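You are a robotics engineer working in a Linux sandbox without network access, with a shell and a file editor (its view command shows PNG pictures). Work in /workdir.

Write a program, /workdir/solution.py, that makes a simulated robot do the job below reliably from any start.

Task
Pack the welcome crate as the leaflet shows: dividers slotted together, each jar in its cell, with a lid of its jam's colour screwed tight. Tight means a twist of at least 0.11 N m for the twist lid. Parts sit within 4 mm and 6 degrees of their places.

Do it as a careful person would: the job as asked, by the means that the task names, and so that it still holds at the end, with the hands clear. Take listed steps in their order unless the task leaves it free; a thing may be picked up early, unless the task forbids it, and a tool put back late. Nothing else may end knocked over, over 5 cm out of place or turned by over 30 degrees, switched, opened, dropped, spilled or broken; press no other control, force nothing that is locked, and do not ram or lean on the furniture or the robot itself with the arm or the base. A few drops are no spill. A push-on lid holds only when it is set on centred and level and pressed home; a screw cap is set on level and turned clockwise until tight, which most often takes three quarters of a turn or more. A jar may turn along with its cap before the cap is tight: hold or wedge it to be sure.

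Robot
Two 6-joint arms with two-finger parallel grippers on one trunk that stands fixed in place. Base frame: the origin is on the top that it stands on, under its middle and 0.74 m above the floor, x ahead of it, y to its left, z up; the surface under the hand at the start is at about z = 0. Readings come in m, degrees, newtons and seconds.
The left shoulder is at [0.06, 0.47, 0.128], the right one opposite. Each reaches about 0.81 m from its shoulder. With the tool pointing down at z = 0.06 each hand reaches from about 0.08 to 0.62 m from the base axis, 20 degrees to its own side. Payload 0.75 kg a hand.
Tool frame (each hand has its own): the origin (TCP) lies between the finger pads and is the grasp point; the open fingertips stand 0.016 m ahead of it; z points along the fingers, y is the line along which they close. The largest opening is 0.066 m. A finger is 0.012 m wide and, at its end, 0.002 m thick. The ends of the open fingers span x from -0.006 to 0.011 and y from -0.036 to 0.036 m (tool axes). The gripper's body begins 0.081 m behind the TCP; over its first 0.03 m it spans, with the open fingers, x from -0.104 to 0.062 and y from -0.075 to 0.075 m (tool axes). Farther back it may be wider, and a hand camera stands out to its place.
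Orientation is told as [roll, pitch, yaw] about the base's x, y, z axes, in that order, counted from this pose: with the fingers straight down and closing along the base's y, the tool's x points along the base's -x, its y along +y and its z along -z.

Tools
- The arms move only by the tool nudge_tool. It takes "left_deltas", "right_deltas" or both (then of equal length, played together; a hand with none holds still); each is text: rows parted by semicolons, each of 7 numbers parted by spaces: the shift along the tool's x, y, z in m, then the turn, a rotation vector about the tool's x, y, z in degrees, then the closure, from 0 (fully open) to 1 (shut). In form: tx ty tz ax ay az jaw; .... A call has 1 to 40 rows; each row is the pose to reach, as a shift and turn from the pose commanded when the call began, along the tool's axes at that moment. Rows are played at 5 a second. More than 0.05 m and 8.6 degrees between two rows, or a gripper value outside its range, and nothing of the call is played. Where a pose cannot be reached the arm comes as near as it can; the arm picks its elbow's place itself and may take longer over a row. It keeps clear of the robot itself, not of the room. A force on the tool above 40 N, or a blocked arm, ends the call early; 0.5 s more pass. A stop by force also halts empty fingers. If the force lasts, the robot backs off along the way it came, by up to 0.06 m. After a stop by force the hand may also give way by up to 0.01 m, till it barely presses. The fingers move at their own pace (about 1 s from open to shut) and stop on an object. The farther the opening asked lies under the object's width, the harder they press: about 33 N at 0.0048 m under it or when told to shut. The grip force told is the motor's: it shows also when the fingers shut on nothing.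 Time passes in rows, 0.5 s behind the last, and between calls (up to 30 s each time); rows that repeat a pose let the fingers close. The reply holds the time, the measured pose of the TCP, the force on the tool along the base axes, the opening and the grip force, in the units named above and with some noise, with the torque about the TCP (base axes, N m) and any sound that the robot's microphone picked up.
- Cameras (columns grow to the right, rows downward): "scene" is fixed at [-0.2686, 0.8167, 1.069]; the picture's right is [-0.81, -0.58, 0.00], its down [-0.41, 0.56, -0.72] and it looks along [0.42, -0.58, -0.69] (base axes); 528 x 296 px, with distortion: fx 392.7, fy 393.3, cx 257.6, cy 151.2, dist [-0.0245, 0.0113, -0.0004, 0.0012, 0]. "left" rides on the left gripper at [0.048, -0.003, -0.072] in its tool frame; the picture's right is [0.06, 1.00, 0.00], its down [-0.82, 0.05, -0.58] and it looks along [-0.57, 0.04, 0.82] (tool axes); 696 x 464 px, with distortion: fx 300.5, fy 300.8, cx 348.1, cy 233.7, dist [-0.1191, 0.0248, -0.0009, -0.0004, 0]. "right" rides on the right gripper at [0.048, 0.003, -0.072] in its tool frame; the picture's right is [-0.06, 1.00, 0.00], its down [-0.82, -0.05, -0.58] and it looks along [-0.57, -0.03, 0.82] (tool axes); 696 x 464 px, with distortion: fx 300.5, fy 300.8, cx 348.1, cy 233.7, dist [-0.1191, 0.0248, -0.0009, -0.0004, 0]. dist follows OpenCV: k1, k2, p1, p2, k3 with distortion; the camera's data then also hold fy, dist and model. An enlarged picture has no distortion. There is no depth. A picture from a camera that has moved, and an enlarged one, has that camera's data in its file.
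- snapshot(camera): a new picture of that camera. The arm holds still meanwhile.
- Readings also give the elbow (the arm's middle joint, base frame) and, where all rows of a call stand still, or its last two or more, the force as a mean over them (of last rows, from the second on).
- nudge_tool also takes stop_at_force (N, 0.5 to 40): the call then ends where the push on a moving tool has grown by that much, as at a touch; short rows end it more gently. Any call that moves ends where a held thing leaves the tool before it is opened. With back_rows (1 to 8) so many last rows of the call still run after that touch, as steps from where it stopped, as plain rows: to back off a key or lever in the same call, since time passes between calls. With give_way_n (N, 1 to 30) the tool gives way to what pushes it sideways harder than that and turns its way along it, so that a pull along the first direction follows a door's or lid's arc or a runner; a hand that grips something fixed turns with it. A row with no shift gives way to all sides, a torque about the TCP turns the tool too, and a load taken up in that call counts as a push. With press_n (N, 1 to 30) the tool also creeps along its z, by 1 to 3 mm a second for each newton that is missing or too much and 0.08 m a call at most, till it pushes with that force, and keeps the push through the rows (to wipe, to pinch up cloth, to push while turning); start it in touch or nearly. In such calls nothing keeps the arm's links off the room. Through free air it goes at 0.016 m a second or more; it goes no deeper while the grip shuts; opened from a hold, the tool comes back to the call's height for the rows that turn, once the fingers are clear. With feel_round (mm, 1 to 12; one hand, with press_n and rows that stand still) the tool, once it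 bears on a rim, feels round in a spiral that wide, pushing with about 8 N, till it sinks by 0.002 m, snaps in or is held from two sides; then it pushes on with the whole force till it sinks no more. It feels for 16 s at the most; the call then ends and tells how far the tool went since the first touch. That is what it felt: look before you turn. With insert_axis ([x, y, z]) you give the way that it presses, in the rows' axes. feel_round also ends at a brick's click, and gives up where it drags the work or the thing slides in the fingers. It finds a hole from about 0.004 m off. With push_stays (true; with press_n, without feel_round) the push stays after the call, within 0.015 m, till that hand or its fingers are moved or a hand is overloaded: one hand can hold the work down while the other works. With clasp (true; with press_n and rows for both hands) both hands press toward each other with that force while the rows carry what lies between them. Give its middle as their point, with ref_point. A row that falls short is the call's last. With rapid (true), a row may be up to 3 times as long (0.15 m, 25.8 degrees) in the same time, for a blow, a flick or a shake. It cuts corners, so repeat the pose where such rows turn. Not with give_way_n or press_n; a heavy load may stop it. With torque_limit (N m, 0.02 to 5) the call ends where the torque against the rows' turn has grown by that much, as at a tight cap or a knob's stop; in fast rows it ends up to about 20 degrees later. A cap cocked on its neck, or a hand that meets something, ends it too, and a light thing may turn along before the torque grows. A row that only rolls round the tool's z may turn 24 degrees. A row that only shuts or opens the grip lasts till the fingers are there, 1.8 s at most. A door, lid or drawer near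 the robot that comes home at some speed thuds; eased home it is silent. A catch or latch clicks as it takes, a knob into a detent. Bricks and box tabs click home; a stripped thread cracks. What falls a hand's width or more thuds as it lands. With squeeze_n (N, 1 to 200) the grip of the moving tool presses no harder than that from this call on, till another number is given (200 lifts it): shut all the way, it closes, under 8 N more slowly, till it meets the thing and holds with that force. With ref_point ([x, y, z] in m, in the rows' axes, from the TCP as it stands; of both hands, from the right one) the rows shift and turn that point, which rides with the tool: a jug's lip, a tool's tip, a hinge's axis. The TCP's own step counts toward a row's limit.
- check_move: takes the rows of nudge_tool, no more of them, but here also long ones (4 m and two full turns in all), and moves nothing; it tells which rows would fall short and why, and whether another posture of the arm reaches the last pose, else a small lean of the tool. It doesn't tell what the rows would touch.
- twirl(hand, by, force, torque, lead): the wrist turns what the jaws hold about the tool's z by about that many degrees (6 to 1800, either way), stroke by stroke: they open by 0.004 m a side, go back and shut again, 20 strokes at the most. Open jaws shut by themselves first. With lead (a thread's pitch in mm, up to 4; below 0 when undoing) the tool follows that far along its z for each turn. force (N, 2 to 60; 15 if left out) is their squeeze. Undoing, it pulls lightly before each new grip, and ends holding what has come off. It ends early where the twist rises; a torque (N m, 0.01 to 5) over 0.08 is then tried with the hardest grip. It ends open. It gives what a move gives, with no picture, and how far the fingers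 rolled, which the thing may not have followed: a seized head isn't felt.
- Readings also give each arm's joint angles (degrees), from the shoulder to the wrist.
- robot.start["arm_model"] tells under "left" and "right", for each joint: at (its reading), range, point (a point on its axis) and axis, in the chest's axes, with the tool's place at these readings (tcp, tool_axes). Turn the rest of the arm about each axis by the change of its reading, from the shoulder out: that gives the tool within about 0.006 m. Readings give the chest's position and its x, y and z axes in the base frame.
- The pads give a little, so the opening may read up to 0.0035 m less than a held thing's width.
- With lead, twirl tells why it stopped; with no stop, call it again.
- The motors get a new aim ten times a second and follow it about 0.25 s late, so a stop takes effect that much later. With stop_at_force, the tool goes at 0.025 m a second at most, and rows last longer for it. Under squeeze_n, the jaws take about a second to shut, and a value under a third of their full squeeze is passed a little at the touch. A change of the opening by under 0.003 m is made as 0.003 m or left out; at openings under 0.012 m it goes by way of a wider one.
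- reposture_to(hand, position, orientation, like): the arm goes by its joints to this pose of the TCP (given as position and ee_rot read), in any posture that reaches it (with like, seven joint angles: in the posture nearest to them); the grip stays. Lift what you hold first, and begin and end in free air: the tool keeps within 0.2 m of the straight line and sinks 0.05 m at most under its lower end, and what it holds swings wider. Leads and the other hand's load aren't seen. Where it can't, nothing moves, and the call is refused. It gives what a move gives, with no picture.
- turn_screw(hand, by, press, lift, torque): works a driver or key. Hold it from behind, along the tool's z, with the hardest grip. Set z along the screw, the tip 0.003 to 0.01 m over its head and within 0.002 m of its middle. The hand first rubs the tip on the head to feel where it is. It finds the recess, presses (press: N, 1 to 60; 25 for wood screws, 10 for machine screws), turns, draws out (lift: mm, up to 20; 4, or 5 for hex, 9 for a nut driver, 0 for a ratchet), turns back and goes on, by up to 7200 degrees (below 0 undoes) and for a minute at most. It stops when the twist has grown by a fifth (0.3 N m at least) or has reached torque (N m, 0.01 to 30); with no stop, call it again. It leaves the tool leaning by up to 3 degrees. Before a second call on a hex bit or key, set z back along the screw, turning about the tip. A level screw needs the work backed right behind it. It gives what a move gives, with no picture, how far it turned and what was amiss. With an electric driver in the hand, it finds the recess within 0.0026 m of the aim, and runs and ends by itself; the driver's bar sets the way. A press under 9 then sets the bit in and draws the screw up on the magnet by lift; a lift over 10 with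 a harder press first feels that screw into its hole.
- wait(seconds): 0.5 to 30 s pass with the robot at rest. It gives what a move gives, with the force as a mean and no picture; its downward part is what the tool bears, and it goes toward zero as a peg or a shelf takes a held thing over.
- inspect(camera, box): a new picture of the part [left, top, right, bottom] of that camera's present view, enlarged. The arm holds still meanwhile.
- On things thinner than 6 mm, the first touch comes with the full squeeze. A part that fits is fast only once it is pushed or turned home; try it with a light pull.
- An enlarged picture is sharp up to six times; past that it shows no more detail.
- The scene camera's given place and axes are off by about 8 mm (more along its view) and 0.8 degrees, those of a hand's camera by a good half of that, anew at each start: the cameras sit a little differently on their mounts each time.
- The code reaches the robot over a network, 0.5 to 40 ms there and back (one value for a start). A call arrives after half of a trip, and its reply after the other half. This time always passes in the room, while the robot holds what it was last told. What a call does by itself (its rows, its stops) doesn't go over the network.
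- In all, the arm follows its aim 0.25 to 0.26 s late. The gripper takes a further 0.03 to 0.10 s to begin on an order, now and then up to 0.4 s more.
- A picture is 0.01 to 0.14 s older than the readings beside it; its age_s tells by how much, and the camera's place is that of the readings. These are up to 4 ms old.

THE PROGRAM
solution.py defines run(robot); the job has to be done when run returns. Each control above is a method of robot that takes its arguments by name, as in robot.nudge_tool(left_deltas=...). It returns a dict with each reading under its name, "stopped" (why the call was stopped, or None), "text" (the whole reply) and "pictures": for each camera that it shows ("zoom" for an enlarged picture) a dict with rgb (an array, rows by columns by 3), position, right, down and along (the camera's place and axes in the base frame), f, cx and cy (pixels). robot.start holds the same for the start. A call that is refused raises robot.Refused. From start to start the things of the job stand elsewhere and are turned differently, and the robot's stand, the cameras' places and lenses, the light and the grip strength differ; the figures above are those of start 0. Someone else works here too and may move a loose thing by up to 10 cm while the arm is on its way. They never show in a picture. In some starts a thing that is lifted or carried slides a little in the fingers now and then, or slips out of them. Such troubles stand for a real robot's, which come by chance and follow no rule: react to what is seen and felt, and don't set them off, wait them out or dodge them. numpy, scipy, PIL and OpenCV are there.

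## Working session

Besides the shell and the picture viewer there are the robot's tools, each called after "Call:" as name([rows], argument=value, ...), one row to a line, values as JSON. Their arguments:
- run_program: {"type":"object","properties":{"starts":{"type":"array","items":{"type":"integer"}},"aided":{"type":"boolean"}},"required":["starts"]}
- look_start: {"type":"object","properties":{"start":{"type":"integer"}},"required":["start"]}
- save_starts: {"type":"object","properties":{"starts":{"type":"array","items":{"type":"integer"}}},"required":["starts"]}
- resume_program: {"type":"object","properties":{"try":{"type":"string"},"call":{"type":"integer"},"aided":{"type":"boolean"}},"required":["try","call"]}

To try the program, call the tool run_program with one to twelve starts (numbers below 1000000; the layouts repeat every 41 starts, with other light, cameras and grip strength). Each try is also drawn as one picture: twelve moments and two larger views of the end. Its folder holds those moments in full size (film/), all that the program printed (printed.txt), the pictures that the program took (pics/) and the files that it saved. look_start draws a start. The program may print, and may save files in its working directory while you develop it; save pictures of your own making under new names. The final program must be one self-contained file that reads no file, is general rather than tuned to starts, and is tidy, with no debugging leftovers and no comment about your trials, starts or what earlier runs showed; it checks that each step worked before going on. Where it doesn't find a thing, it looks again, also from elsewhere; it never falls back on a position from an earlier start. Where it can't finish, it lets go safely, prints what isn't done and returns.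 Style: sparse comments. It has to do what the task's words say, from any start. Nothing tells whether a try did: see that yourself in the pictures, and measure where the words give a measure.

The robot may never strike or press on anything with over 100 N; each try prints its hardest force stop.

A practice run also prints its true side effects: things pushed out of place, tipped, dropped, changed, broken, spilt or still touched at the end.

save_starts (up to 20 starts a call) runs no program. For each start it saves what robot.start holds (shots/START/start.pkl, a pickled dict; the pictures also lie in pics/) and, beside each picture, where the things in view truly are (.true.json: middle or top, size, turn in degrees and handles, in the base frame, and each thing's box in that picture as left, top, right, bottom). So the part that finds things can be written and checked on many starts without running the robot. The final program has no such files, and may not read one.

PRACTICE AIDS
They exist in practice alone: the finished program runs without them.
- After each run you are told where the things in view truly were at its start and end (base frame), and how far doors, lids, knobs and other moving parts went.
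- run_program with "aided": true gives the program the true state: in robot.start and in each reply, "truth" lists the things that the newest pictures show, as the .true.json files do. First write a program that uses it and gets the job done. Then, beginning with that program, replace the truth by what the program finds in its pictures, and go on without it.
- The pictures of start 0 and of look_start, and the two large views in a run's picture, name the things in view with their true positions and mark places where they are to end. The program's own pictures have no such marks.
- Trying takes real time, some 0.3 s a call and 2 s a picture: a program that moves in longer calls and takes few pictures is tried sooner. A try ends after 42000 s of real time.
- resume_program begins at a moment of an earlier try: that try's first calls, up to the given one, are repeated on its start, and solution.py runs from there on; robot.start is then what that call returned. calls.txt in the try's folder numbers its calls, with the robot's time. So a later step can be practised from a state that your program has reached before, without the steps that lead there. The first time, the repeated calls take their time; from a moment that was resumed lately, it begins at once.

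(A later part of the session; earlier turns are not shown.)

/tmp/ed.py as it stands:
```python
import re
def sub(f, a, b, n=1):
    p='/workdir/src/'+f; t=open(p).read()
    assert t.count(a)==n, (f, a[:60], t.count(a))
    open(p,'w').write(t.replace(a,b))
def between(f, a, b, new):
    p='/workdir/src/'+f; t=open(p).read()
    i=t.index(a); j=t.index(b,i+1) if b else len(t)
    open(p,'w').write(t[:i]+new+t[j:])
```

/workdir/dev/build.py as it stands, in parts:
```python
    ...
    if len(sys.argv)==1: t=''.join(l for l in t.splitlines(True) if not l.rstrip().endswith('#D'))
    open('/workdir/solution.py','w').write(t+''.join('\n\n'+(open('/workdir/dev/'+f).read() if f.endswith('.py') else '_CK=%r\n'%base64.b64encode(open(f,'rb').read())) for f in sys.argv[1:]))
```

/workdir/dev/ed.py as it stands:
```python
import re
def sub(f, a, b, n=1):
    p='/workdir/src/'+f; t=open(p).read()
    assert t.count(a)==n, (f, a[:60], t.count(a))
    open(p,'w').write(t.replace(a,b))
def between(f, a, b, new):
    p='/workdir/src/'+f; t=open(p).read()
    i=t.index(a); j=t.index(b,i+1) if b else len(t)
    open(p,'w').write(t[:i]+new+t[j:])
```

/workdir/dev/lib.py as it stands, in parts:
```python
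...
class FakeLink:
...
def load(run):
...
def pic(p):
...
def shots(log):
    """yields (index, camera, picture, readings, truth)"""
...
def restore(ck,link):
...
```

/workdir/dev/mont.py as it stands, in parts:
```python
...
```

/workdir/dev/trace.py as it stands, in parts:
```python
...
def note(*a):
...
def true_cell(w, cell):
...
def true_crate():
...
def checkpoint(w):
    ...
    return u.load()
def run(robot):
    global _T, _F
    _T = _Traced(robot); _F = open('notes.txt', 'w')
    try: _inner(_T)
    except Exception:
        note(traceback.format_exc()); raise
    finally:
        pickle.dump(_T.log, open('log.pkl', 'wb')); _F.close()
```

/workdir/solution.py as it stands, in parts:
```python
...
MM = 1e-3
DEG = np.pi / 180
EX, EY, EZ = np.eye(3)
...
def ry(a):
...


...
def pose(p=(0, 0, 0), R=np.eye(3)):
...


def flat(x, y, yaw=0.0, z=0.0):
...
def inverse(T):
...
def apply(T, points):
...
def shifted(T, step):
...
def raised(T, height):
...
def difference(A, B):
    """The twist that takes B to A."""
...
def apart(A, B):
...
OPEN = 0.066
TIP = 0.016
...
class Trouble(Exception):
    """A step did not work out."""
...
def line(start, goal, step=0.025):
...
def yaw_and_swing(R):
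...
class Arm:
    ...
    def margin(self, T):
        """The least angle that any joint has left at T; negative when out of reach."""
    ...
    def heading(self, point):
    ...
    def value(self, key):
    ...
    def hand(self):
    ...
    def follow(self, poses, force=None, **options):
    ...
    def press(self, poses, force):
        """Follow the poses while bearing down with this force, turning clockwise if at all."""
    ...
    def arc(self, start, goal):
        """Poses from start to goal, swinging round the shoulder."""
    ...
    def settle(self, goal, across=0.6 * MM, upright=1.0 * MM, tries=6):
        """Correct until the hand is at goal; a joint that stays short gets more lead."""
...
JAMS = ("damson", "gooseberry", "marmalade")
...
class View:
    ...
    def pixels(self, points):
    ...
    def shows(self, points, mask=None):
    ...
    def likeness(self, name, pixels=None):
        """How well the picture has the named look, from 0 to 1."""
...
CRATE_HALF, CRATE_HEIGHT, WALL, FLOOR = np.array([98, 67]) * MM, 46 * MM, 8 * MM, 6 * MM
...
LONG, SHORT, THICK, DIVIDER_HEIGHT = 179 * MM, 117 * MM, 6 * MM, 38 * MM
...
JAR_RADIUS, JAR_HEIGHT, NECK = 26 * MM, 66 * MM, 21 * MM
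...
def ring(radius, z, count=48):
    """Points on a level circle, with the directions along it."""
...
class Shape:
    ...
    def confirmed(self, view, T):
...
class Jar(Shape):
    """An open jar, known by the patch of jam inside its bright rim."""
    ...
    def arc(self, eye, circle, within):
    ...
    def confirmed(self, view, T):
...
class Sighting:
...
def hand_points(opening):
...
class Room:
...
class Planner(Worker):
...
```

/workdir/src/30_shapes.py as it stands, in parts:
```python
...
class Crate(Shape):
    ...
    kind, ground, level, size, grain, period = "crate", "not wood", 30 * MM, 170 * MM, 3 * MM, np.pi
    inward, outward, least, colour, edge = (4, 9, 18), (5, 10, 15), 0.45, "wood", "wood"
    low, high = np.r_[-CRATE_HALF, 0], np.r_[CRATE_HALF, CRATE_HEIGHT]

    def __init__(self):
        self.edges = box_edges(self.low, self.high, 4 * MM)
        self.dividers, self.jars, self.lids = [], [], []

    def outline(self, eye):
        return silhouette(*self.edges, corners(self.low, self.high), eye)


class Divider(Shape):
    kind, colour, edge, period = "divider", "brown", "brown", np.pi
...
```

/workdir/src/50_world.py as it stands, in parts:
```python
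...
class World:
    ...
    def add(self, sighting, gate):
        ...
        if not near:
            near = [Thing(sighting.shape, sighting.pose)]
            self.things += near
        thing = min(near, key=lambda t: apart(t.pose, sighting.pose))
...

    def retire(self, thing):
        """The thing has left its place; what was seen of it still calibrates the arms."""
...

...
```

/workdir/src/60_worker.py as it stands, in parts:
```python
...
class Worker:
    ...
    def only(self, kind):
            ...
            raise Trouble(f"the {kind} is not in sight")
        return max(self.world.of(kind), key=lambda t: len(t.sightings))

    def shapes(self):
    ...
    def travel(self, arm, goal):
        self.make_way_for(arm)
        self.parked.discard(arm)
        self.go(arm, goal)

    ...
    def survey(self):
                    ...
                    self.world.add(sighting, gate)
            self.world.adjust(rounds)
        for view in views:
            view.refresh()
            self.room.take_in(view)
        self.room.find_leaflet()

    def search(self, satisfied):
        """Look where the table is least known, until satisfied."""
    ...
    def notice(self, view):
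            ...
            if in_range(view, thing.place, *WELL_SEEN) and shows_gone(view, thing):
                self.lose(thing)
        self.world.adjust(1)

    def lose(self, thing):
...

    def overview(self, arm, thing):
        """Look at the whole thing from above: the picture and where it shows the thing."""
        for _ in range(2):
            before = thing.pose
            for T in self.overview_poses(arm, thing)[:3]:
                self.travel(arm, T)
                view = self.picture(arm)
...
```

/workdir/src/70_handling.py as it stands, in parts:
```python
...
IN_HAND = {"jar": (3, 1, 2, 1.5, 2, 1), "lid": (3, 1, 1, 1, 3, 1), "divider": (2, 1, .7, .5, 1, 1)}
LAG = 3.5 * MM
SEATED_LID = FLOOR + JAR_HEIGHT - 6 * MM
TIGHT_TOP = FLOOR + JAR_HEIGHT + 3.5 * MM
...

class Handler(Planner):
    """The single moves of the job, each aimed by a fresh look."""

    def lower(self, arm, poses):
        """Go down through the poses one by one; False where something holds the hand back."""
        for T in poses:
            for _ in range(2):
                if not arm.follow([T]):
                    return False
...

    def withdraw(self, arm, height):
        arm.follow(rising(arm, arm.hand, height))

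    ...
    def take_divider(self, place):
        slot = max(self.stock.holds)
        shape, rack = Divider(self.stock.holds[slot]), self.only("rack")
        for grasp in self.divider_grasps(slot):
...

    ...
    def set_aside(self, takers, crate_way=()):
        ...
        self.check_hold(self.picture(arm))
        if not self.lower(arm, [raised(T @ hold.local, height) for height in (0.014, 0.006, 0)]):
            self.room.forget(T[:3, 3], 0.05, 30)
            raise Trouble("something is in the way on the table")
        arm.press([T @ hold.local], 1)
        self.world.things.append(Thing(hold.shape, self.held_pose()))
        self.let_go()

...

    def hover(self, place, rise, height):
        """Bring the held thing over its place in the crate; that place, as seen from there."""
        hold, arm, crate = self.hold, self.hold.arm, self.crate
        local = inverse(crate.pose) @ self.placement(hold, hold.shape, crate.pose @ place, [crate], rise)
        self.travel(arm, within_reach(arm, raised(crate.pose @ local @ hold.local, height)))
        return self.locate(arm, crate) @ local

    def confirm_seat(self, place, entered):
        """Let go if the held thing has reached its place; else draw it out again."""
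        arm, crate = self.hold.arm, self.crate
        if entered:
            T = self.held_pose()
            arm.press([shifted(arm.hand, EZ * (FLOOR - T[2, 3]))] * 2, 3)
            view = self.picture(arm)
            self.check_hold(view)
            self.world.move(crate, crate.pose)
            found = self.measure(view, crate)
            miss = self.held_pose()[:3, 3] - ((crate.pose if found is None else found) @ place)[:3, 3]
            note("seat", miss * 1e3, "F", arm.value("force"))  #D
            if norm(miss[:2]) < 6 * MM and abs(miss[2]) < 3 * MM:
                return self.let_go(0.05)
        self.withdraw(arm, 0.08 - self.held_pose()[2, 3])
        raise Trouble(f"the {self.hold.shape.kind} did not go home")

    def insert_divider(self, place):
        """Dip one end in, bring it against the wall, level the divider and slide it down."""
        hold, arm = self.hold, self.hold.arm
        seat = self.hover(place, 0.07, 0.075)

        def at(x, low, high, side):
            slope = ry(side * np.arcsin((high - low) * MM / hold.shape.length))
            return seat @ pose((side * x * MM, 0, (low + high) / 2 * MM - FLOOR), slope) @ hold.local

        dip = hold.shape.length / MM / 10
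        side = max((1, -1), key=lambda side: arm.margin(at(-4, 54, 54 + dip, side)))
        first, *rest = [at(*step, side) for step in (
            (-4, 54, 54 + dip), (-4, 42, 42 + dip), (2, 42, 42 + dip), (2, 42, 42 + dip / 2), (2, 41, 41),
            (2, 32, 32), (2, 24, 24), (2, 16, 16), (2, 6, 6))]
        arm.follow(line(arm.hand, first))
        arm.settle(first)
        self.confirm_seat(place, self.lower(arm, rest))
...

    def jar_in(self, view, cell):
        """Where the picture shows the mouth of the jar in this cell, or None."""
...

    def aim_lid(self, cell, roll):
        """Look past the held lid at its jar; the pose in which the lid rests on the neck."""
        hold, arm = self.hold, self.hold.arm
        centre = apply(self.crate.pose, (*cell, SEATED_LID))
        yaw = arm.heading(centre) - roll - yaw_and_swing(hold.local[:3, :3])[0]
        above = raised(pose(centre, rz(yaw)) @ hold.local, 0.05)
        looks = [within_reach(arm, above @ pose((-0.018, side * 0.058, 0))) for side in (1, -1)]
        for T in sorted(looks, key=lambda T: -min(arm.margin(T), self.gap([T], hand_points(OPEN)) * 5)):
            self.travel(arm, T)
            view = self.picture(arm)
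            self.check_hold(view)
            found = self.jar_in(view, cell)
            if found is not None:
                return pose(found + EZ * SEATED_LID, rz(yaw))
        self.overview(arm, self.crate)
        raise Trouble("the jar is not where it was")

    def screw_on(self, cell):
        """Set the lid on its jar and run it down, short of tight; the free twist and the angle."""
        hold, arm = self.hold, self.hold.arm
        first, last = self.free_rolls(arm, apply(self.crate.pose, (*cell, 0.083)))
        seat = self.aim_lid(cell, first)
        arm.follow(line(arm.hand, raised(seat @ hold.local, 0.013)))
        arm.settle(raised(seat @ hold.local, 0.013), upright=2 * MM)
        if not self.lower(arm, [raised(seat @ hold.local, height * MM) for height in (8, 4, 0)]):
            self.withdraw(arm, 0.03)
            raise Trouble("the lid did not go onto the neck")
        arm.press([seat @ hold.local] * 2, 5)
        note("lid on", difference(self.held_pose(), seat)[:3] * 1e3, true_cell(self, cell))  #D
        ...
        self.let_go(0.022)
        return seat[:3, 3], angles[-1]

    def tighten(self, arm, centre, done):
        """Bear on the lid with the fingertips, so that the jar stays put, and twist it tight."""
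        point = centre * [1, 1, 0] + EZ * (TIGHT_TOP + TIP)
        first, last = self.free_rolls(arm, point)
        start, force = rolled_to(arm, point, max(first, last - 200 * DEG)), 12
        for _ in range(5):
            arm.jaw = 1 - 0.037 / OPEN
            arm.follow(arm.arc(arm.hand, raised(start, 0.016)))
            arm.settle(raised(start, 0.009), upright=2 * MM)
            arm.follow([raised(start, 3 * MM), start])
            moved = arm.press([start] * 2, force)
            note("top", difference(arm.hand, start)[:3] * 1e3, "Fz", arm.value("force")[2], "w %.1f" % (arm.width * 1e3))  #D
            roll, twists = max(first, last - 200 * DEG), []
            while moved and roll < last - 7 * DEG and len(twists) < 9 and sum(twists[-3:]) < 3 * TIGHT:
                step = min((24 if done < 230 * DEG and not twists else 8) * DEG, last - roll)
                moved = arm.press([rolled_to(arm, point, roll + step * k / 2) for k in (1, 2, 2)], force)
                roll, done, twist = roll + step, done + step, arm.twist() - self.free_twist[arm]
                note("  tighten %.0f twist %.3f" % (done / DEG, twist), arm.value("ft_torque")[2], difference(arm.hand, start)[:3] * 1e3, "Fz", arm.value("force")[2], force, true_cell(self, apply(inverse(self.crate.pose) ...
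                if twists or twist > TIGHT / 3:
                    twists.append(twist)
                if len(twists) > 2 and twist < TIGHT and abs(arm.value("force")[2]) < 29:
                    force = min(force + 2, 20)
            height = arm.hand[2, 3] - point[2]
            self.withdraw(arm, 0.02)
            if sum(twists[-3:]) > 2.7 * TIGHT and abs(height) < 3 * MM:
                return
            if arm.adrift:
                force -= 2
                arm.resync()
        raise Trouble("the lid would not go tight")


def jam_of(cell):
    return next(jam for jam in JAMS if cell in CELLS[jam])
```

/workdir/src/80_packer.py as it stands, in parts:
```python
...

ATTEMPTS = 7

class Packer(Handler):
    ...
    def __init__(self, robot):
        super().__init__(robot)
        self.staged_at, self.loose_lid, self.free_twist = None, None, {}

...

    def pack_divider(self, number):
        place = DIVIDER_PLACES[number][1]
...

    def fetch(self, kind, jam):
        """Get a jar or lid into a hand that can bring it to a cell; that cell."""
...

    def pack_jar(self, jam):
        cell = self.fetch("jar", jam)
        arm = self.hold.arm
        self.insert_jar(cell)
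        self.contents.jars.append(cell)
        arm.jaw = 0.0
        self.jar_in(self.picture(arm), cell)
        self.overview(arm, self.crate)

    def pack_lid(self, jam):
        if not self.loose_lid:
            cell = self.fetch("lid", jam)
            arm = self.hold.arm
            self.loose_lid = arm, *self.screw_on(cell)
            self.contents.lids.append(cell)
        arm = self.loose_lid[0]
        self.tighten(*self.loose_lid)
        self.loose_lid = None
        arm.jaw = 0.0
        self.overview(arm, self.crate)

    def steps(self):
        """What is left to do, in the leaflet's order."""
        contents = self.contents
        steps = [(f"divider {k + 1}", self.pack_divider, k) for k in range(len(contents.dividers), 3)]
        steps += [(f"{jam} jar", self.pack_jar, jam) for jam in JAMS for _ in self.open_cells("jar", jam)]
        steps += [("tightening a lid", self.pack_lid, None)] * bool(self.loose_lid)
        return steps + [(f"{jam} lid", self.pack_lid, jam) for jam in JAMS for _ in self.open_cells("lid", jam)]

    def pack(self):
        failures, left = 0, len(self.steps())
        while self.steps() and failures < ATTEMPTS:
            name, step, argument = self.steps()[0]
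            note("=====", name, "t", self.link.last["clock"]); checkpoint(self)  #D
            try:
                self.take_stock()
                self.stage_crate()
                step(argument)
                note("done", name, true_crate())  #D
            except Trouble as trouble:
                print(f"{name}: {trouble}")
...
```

View /workdir/view/m.png

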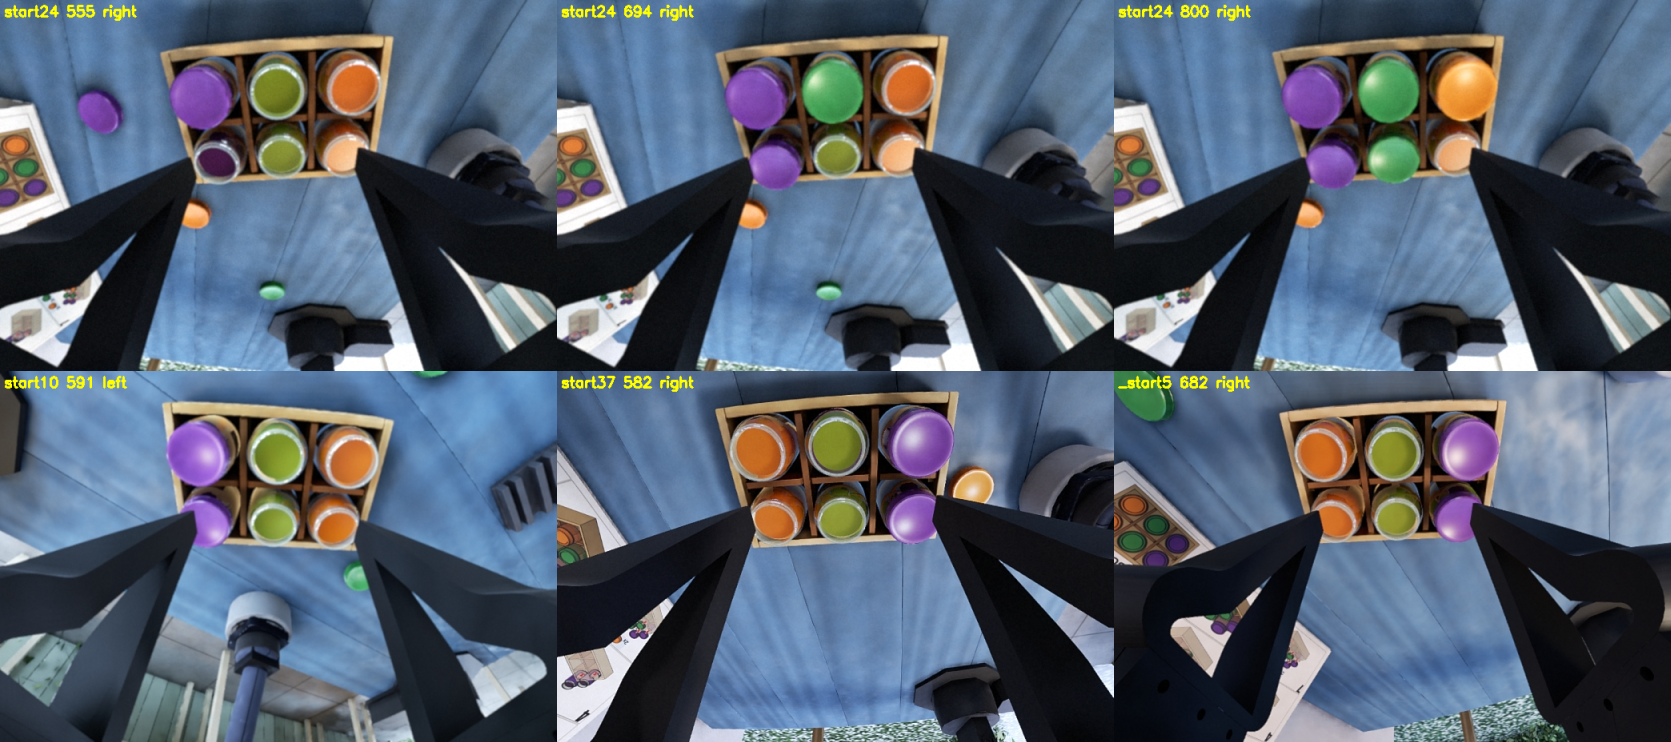

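```bash
cd /workdir && mkdir -p bak/021 && cp solution.py bak/021/ && cat > /tmp/e2.py <<'E'
import sys; sys.path.insert(0,'/workdir/dev')
from ed import *
sub('50_world.py','''            near = [Thing(sighting.shape, sighting.pose)]
''','''            before = [t for t in self.former if t.shape is sighting.shape and t.shape.period]
            near = [Thing(sighting.shape, before[-1].like(sighting.pose) if before else sighting.pose)]
''')
sub('60_worker.py','''    def overview(self, arm, thing):
        """Look at the whole thing from above: the picture and where it shows the thing."""
        for _ in range(2):
            before = thing.pose
            for T in self.overview_poses(arm, thing)[:3]:
''','''    def overview(self, arm, thing, choice=0):
        """Look at the whole thing from above: the picture and where it shows the thing."""
        for _ in range(2):
            before, poses = thing.pose, self.overview_poses(arm, thing)
            for T in (poses[choice:] + poses[:choice])[:3]:
''')
sub('70_handling.py','''LAG = 3.5 * MM
''','''LAG, SLIDE = 3.5 * MM, 12 * MM
SEEKING = np.array([(0, 0, 0), (0, 1, 0), (0, -1, 0), (1, 0, 0), (-1, 0, 0)]) * MM
''')
sub('70_handling.py','''    def withdraw(self, arm, height):''','''    def touch_down(self, arm):
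        """Sink until what the hand holds bears on something."""
        for _ in range(3):
            before = arm.hand
            if not arm.press([before] * 2, 4) or before[2, 3] - arm.hand[2, 3] < 0.7 * MM:
                break

    def withdraw(self, arm, height):''')
sub('70_handling.py','''                self.lose(thing)
                raise Trouble(f"the {thing.colour} {thing.kind} is no longer where it was")
''','''                thing.missed += 1
                if thing.missed > 2 or shows_gone(view, thing):
                    self.lose(thing)
                raise Trouble(f"the {thing.colour} {thing.kind} does not show where it was")
''')
sub('70_handling.py','''        self.make_way_for(arm)
        arm.jaw = 1 - grasp.opening / OPEN
''','''        self.tried.append(thing.pose @ local)
        self.make_way_for(arm)
        arm.jaw = 1 - grasp.opening / OPEN
''')
sub('70_handling.py','''        slot = max(self.stock.holds)
''','''        if len(self.stock.holds) + len(self.contents.dividers) < len(DIVIDER_PLACES):
            raise Trouble("a divider has been dropped")
        slot = max(self.stock.holds)
''')
sub('70_handling.py','''        if not self.lower(arm, [raised(T @ hold.local, height) for height in (0.014, 0.006, 0)]):
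            self.room.forget(T[:3, 3], 0.05, 30)
            raise Trouble("something is in the way on the table")
        arm.press([T @ hold.local], 1)
        self.world.things.append(Thing(hold.shape, self.held_pose()))
''','''        self.lower(arm, [raised(T @ hold.local, height) for height in (0.016, 0.008, 0.002)])
        self.touch_down(arm)
        if self.held_pose()[2, 3] > 8 * MM:
            self.room.forget(T[:3, 3], 0.05, 30)
            raise Trouble("something is in the way on the table")
        self.world.things.append(Thing(hold.shape, self.held_pose()))
''')
between('70_handling.py','    def hover(','    def jar_in(','''    def hover(self, place, rise, height):
        """Bring the held thing over its place in the crate; that place, as seen from there."""
        hold, arm, crate = self.hold, self.hold.arm, self.crate
        local = inverse(crate.pose) @ self.placement(hold, hold.shape, crate.pose @ place, [crate], rise)
        self.tried.append(crate.pose @ local @ hold.local)
        self.travel(arm, within_reach(arm, raised(self.tried[-1], height)))
        return self.locate(arm, crate) @ local

    def seated(self):
        return self.held_pose()[2, 3] < FLOOR + SLIDE

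    def confirm_seat(self, place):
        """Let go if the held thing has reached its place, and tell its pose in the crate."""
        hold, arm, crate = self.hold, self.hold.arm, self.crate
        if self.seated():
            self.touch_down(arm)
            view = self.picture(arm)
            self.check_hold(view)  #D
            self.world.move(crate, crate.pose)
            found = self.measure(view, crate)
            seat = inverse(crate.pose if found is None else found) @ self.held_pose()
            note("seat", (seat - place)[:3, 3] * 1e3, "F", arm.value("force"))  #D
            if apart(seat, place) < 8 * MM:
                self.let_go(0.05)
                return place @ flat(0, 0, np.pi * (seat[:3, 0] @ place[:3, 0] < 0))
        hold.knocks += 1
        self.withdraw(arm, 0.08 - self.held_pose()[2, 3])
        raise Trouble(f"the {hold.shape.kind} did not go home")

    def level_divider(self, place):
        """Stand the held divider on a wall: that sets it level and tells how deep it hangs."""
        hold, arm = self.hold, self.hold.arm
        for side in (1, -1):
            rim = pose(np.r_[side * place[:2, 1] * (CRATE_HALF - WALL / 2), CRATE_HEIGHT], place[:3, :3])
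            if self.placements(hold, hold.shape, self.crate.pose @ rim, [self.crate], 0.03):
                T = self.hover(rim, 0.03, 0.035) @ hold.local
                self.lower(arm, [raised(T, height * MM) for height in (22, 14, 7, 2)])
                self.touch_down(arm)
                excess = self.held_pose()[2, 3] - CRATE_HEIGHT
                note("levelled", excess * 1e3)  #D
                if abs(excess) < SLIDE:
                    self.holding(inverse(arm.hand) @ raised(self.held_pose(), -excess))
                return self.withdraw(arm, 0.03)

    def insert_divider(self, place):
        """Dip one end in, bring it against the wall, level the divider and slide it down."""
        hold, arm = self.hold, self.hold.arm
        if hold.knocks:
            self.level_divider(place)
        aside = self.crate.pose[:3, :3] @ place[:3, :3] @ SEEKING[max(hold.knocks - 1, 0) % 3] * 2
        seat = shifted(self.hover(place, 0.07, 0.075), aside)

        def at(x, low, high, side):
            slope = ry(side * np.arcsin((high - low) * MM / hold.shape.length))
            return seat @ pose((side * x * MM, 0, (low + high) / 2 * MM - FLOOR), slope) @ hold.local

        dip = hold.shape.length / MM / 10
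        side = max((1, -1), key=lambda side: arm.margin(at(-4, 56, 56 + dip, side)))
        first, *rest = [at(*step, side) for step in (
            (-4, 56, 56 + dip), (-4, 41, 41 + dip), (2, 41, 41 + dip), (2, 41, 41 + dip / 2), (2, 40, 40),
            (2, 32, 32), (2, 24, 24), (2, 16, 16), (2, 8, 8))]
        arm.follow(line(arm.hand, first))
        arm.settle(first)
        self.lower(arm, rest)
        return self.confirm_seat(place)

    def insert_jar(self, cell):
        hold, arm = self.hold, self.hold.arm
        place = flat(*cell, 0, FLOOR)
        seat = self.hover(place, 0.05, 0.075) @ hold.local
        for offset in SEEKING * (2 + hold.knocks % 2 * 2):
            T = shifted(seat, self.crate.pose[:3, :3] @ offset)
            arm.follow(line(arm.hand, raised(T, 0.048)))
            arm.settle(raised(T, 0.048), upright=2 * MM)
            self.lower(arm, [raised(T, height * MM) for height in (40, 32, 22, 11, 2)])
            if self.seated():
                break
            self.withdraw(arm, FLOOR + 0.048 - self.held_pose()[2, 3])
        return self.confirm_seat(place)

''')
between('70_handling.py','    def jar_in(','    def screw_on(','''    def aim_lid(self, cell, roll):
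        """Look past the held lid at its jar; the pose in which the lid rests on the neck."""
        hold, arm = self.hold, self.hold.arm
        jar = self.crate.pose @ flat(*cell, 0, FLOOR)
        yaw = arm.heading(jar[:3, 3]) - roll - yaw_and_swing(hold.local[:3, :3])[0]
        points = np.r_[hand_points(arm.width), arm.carried]
        for extra in np.array([0, 70, 140]) * DEG:
            above = flat(*jar[:2, 3], yaw - extra, SEATED_LID + 0.05) @ hold.local
            looks = [within_reach(arm, above @ pose((-0.018, side * 0.058, 0))) for side in (1, -1)]
            looks = [(min(arm.margin(T), self.gap([T], points) * 5), T) for T in looks]
            for _, T in sorted((look for look in looks if look[0] > DEG), key=lambda look: -look[0]):
                self.travel(arm, T)
                view = self.picture(arm)
                self.check_hold(view)
                sighting = in_cell(view, Jar(jam_of(cell)), jar)
                if sighting.agrees > 0.7 and sighting.doubt[:2].max() < 1.2 * MM:
                    seat = flat(*apply(sighting.pose, EZ * JAR_HEIGHT)[:2], yaw, SEATED_LID)
                    return shifted(seat, SEEKING[hold.knocks % len(SEEKING)] * 1.5)
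            self.overview(arm, self.crate)
            if apart(jar, self.crate.pose @ flat(*cell)) > 4 * MM:
                break
        raise Trouble("the jar does not show where it was")

''')
sub('70_handling.py','''            self.withdraw(arm, 0.03)
            raise Trouble("the lid did not go onto the neck")
''','''            hold.knocks += 1
            self.withdraw(arm, 0.03)
            raise Trouble("the lid did not go onto the neck")
''')
between('70_handling.py','    def tighten(',None,'''    def tighten(self, arm, centre, done):
        """Bear on the lid with the fingertips, so that the jar stays put, and twist it tight."""
        point = apply(self.crate.pose, centre) * [1, 1, 0] + EZ * (TIGHT_TOP + TIP)
        first, last = self.free_rolls(arm, point)
        first, force, twists = max(first, last - 200 * DEG), 12, []
        start = rolled_to(arm, point, first)
        for _ in range(6):
            arm.jaw = 1 - 0.037 / OPEN
            near = apart(arm.hand, start) < 0.02 and not arm.adrift
            arm.follow(arm.arc(arm.hand, raised(start, 0.016))) if near else self.travel(arm, raised(start, 0.016))
            arm.settle(raised(start, 0.009), upright=2 * MM)
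            arm.follow([raised(start, 3 * MM), start])
            moved, roll, twists = arm.press([start] * 2, force), first, twists[-5:]
            note("top", difference(arm.hand, start)[:3] * 1e3, "Fz", arm.value("force")[2], "w %.1f" % (arm.width * 1e3))  #D
            height = arm.hand[2, 3] - point[2]
            while moved and roll < last - 7 * DEG and len(twists) < 10 and not is_tight(twists):
                step = min((24 if done < 230 * DEG and not twists else 8) * DEG, last - roll)
                moved = arm.press([rolled_to(arm, point, roll + step * k / 2) for k in (1, 2, 2)], force)
                if moved:
                    roll, done, twist = roll + step, done + step, arm.twist() - self.free_twist[arm]
                    note("  tighten %.0f twist %.3f" % (done / DEG, twist), arm.value("ft_torque")[2], difference(arm.hand, start)[:3] * 1e3, "Fz", arm.value("force")[2], force, true_cell(self, apply(inverse(self.crate.pose), point)[:2]))  #D
                    twists = twists + [twist] if twist > TIGHT / 3 else []
                    height = arm.hand[2, 3] - point[2]
                    if len(twists) > 2 and twist < TIGHT and abs(arm.value("force")[2]) < 25:
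                        force = min(force + 2, 18)
            self.withdraw(arm, 0.02)
            if is_tight(twists) and abs(height) < 4 * MM:
                return
            force, twists = force - 2 * (not moved), twists * (not is_tight(twists))
        raise Trouble("the lid would not go tight")


def is_tight(twists):
    """Whether the last steps of a turn met a high twist, or many in a row a fairly high one."""
    return len(twists) > 2 and np.mean(twists[-3:]) > (TIGHT if len(twists) < 6 else 0.8 * TIGHT)


def jam_of(cell):
    return next(jam for jam in JAMS if cell in CELLS[jam])


def in_cell(view, jar, guess):
    sighting = Sighting(view, jar, guess, np.array([3 * MM, 3 * MM, 1 * MM, 0.3 * DEG, 0.3 * DEG, 1]), 4 * MM,
                        clear=view.clear)
    note("jar in cell", "%.2f %.2f" % (sighting.agrees, sighting.seen), difference(sighting.pose, guess)[:3] * 1e3, sighting.doubt[:3] * 1e3)  #D
    return sighting


def sits_at(view, shape, T):
    """Whether the picture shows this part packed, at T."""
    if shape.kind == "lid":
        rim = apply(T, ring(0.02, FLOOR + JAR_HEIGHT - T[2, 3])[0])
        shown = view.shows(rim)
        note("lid covers", view.likeness(shape.colour, view.pixels(rim))[shown].mean())  #D
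        return shown.sum() > 16 and view.likeness(shape.colour, view.pixels(rim))[shown].mean() > 0.5
    if shape.kind == "jar":
        sighting = in_cell(view, shape, T)
        shown = sighting.agrees > 0.6 or shape.confirmed(view, sighting.pose)
    else:
        sighting = Sighting(view, DividerTop(shape.length), T, np.array([MM, MM, MM / 2, 0.2 * DEG, 0.2 * DEG, 3 * DEG]), 3 * MM)
        note("divider top", sighting.agrees, difference(sighting.pose, T)[[0, 1, 5]] * [1e3, 1e3, 57])  #D
        shown = sighting.agrees > 0.45 and abs(difference(sighting.pose, T)[5]) < 6 * DEG
    return shown and apart(sighting.pose, T) < 4.5 * MM
''')
sub('70_handling.py','''        """Set the lid on its jar and run it down, short of tight; the free twist and the angle."""''','''        """Set the lid on its jar and run it down, short of tight; its place in the crate and the angle."""''')
sub('70_handling.py','''        return seat[:3, 3], angles[-1]''','''        return apply(inverse(self.crate.pose), seat[:3, 3]), angles[-1]''')
sub('70_handling.py','''class Handler(Planner):
    """The single moves of the job, each aimed by a fresh look."""

''','''class Handler(Planner):
    """The single moves of the job, each aimed by a fresh look."""

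    def __init__(self, robot):
        super().__init__(robot)
        self.free_twist = {}

''')
# packer
sub('80_packer.py','ATTEMPTS = 7','ATTEMPTS = 10')
sub('80_packer.py','self.staged_at, self.loose_lid, self.free_twist = None, None, {}','self.staged_at, self.loose_lid, self.unchecked = None, None, None')
between('80_packer.py','    def pack_divider(','    def fetch(','''    def pack_divider(self, place):
        if not self.hold:
            self.take_divider(place)
        self.unchecked = self.hold, self.insert_divider(place)
        self.contents.dividers.append(place)

''')
between('80_packer.py','    def pack_jar(','def run(','''    def pack_jar(self, jam):
        cell = self.fetch("jar", jam)
        self.unchecked = self.hold, self.insert_jar(cell)
        self.contents.jars.append(cell)

    def pack_lid(self, jam):
        cell = self.fetch("lid", jam)
        grasp = self.hold
        self.loose_lid = grasp.arm, *self.screw_on(cell)
        self.unchecked = grasp, flat(*cell)
        self.contents.lids.append(cell)

    def tighten_lid(self):
        self.tighten(*self.loose_lid)
        self.loose_lid = None

    def check(self):
        """Look whether the part put in last sits in its place, and take it up again if not."""
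        grasp, seat = self.unchecked
        grasp.arm.jaw = 0.0
        looks = (self.overview(grasp.arm, self.crate, choice) for choice in range(4))
        sits = any(sits_at(view, grasp.shape, crate @ seat) for view, crate in looks)
        self.unchecked = None
        if not sits:
            getattr(self.contents, grasp.shape.kind + "s").pop()
            self.room.forget(self.crate.place, 0.3, 30)
            if grasp.shape.kind == "divider":
                grasp.knocks += 1
                self.lift(grasp, grasp.shape, self.grab(self.crate, grasp, "divider", seat), 0.075)
            raise Trouble(f"the {grasp.shape.kind} does not sit in its place")

    def steps(self):
        """What is left to do, in the leaflet's order."""
        steps = [("tightening the lid", self.tighten_lid)] * bool(self.loose_lid)
        steps += [("checking the last part", self.check)] * bool(self.unchecked)
        steps += [("long divider" if length == LONG else "short divider", self.pack_divider, place)
                  for length, place in DIVIDER_PLACES[len(self.contents.dividers):]]
        steps += [(f"{jam} jar", self.pack_jar, jam) for jam in JAMS for _ in self.open_cells("jar", jam)]
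        return steps + [(f"{jam} lid", self.pack_lid, jam) for jam in JAMS for _ in self.open_cells("lid", jam)]

    def attempt(self, name, step, *arguments):
        try:
            step(*arguments)
            return True
        except Trouble as trouble:
            print(f"{name}: {trouble}")
            note("TROUBLE", name, trouble)  #D
            if self.hold and not self.hold.arm.held_width:
                self.room.forget(self.hold.arm.hand[:3, 3], 0.2, 30)
                self.hold = None
            return False

    def advance(self, step, *arguments):
        self.take_stock()
        if not self.unchecked:
            self.stage_crate()
        step(*arguments)

    def pack(self):
        failures, left = 0, len(self.steps())
        while self.steps() and failures < ATTEMPTS:
            name, *step = self.steps()[0]
            note("=====", name, "t", self.link.last["clock"]); self.unchecked or checkpoint(self)  #D
            failures += not self.attempt(name, self.advance, *step)
            if len(self.steps()) < left:
                note("done", true_crate())  #D
                failures, left, self.tried = 0, len(self.steps()), []

    def finish(self):
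        """Put down what is still held, and take the hands away."""
        for _ in range(5):
            if self.hold:
                self.attempt("putting down", self.set_aside, self.arms)
        for arm in self.arms:
            self.attempt("parking", self.park, arm)


''')
between('80_packer.py','def run(',None,'''def run(robot):
    packer = Packer(robot)
    if any(packer.attempt("looking round", packer.survey) for _ in range(2)):
        packer.pack()
    packer.finish()
    undone = [name for name, *_ in packer.steps()]
    print("Not done: " + ", ".join(undone) if undone else "The crate is packed.")
''')
E
python /tmp/e2.py && python dev/build.py trace.py && python -c "import solution" && python -m pyflakes solution.py 2>&1 | head; grep -n "from_thing" src/*.py | head
```

```text
python3.13: No module named pyflakes
src/55_room.py:36:def from_thing(points, thing):
src/55_room.py:124:                      + [from_thing(points, t) for t in near], 0)
src/60_worker.py:185:                    and all(from_thing(place, crate) > 0 for crate in self.world.of("crate"))):
```

```bash
cd /workdir && cat > /tmp/e3.py <<'E'
import sys; sys.path.insert(0,'/workdir/dev')
from ed import *
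sub('70_handling.py','''            near = apart(arm.hand, start) < 0.02 and not arm.adrift
            arm.follow(arm.arc(arm.hand, raised(start, 0.016))) if near else self.travel(arm, raised(start, 0.016))
''','''            if apart(arm.hand, start) > 0.02 or arm.adrift:
                self.travel(arm, raised(start, 0.016))
            arm.follow(arm.arc(arm.hand, raised(start, 0.016)))
''')
E
python /tmp/e3.py; cat > dev/m6.py <<'E'
from lib import *
def note(*a): pass
import re
for run in sorted(glob.glob('/workdir/runs/02[01]_*')):
    log=load(run); S=list(shots(log)); L=FakeLink(log[0][2])
    idx=[int(re.match(r'\[(\d+)',l).group(1)) for l in open(f'{run}/notes.txt') if re.search('done ',l)]
    o=run[-7:]
    for j in idx[2::3]:
        i,c,p,last,tr=[s for s in S if s[0]<=j][-1]
        try: w=restore(f'{run}/ck{j}.ck',L)
        except Exception as e: continue
        L.last=last; w.arms[c=='right'].empty(); v=View(pic(p),w.arms[c=='right']); C=w.crate.pose
        sc=match(v,w.contents,C[:2,3],.02,[yaw_of(C)])[0]
        f=sight(v,w.contents); o+=' | %d jars %.2f found %s'%(len(w.contents.jars),sc,[round(s.agrees,2) for s in f])
    print(o)
E
cd dev; python m6.py | sed 's/np.float64//g'
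```

```text
start14 | 0 jars 0.69 found [(1.0)] | 3 jars 0.65 found [(0.99)] | 6 jars 0.64 found [(0.99)] | 6 jars 0.52 found [(0.91)]
_start7 | 0 jars 0.72 found [(0.99)] | 3 jars 0.54 found [(0.99)] | 6 jars 0.53 found [(0.99)] | 6 jars 0.51 found [(0.91)]
start10 | 0 jars 0.75 found [(1.0)] | 3 jars 0.64 found [(1.0)] | 6 jars 0.58 found [(1.0)] | 6 jars 0.54 found [(0.92)]
start12 | 0 jars 0.66 found [(0.98)] | 3 jars 0.56 found [(0.68)] | 6 jars 0.59 found [(0.65)] | 6 jars 0.52 found []
start16 | 0 jars 0.75 found [(1.0)] | 3 jars 0.67 found [(0.98)] | 6 jars 0.64 found [(0.96)] | 6 jars 0.52 found [(0.9)]
start20 | 0 jars 0.71 found [(1.0), (0.67)] | 3 jars 0.58 found [(0.99)] | 6 jars 0.54 found [(0.99)] | 6 jars 0.49 found [(0.94)]
start24 | 1 jars 0.64 found [(1.0)] | 4 jars 0.55 found [(1.0)] | 6 jars 0.55 found [(0.92)] | 6 jars 0.49 found [(0.9)]
start29 | 0 jars 0.68 found [(1.0)]
start32 | 0 jars 0.68 found [(0.99)] | 3 jars 0.63 found [(0.99)] | 6 jars 0.54 found [(0.98)] | 6 jars 0.52 found [(0.91)]
start36 | 0 jars 0.73 found [(1.0)] | 3 jars 0.65 found [(1.0)] | 6 jars 0.54 found [(0.97)] | 6 jars 0.53 found [(0.94)]
start37 | 0 jars 0.69 found [(1.0)] | 3 jars 0.64 found [(1.0)] | 6 jars 0.61 found [(0.96)] | 6 jars 0.43 found []
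start38
_start5 | 0 jars 0.74 found [(1.0)] | 3 jars 0.72 found [(0.99)] | 6 jars 0.62 found [(0.98)] | 6 jars 0.54 found [(0.88)]
_start9
```

```bash
cd /workdir && cat > /tmp/e4.py <<'E'
import sys; sys.path.insert(0,'/workdir/dev')
from ed import *
sub('30_shapes.py','''    inward, outward, least, colour, edge = (4, 9, 18), (5, 10, 15), 0.45, "wood", "wood"
''','''    inward, outward, colour, edge = (4, 9, 18), (5, 10, 15), "wood", "wood"
''')
sub('30_shapes.py','''        self.dividers, self.jars, self.lids = [], [], []

''','''        self.dividers, self.jars, self.lids = [], [], []

    @property
    def least(self):
        return 0.45 - 0.01 * len(self.jars + self.lids)

''')
sub('50_world.py','''    def retire(self, thing):''','''    def drop_doubles(self):
        """There is one crate and one rack: keep the ones that were seen best."""
        for kind in ("crate", "rack"):
            for thing in sorted(self.of(kind), key=lambda t: -sum(s.agrees ** 4 for s in t.sightings))[1:]:
                self.things.remove(thing)

    def retire(self, thing):''')
sub('60_worker.py','''        return max(self.world.of(kind), key=lambda t: len(t.sightings))
''','''        return self.world.of(kind)[0]
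''')
sub('60_worker.py','''            self.world.adjust(rounds)
''','''            self.world.adjust(rounds)
        self.world.drop_doubles()
''')
sub('60_worker.py','''                self.lose(thing)
        self.world.adjust(1)
''','''                self.lose(thing)
        self.world.drop_doubles()
        self.world.adjust(1)
''')
sub('60_worker.py','''        self.room.find_leaflet()
''','''        self.room.find_leaflet()
        note("leaflet", self.room.leaflet_score, self.room.leaflet is not None and self.room.leaflet[:2, 3], [a.calibration[TILT] / DEG for a in self.arms])  #D
''')
E
python /tmp/e4.py; python dev/build.py trace.py && python -c "import solution"
```

```text
(no output)
```

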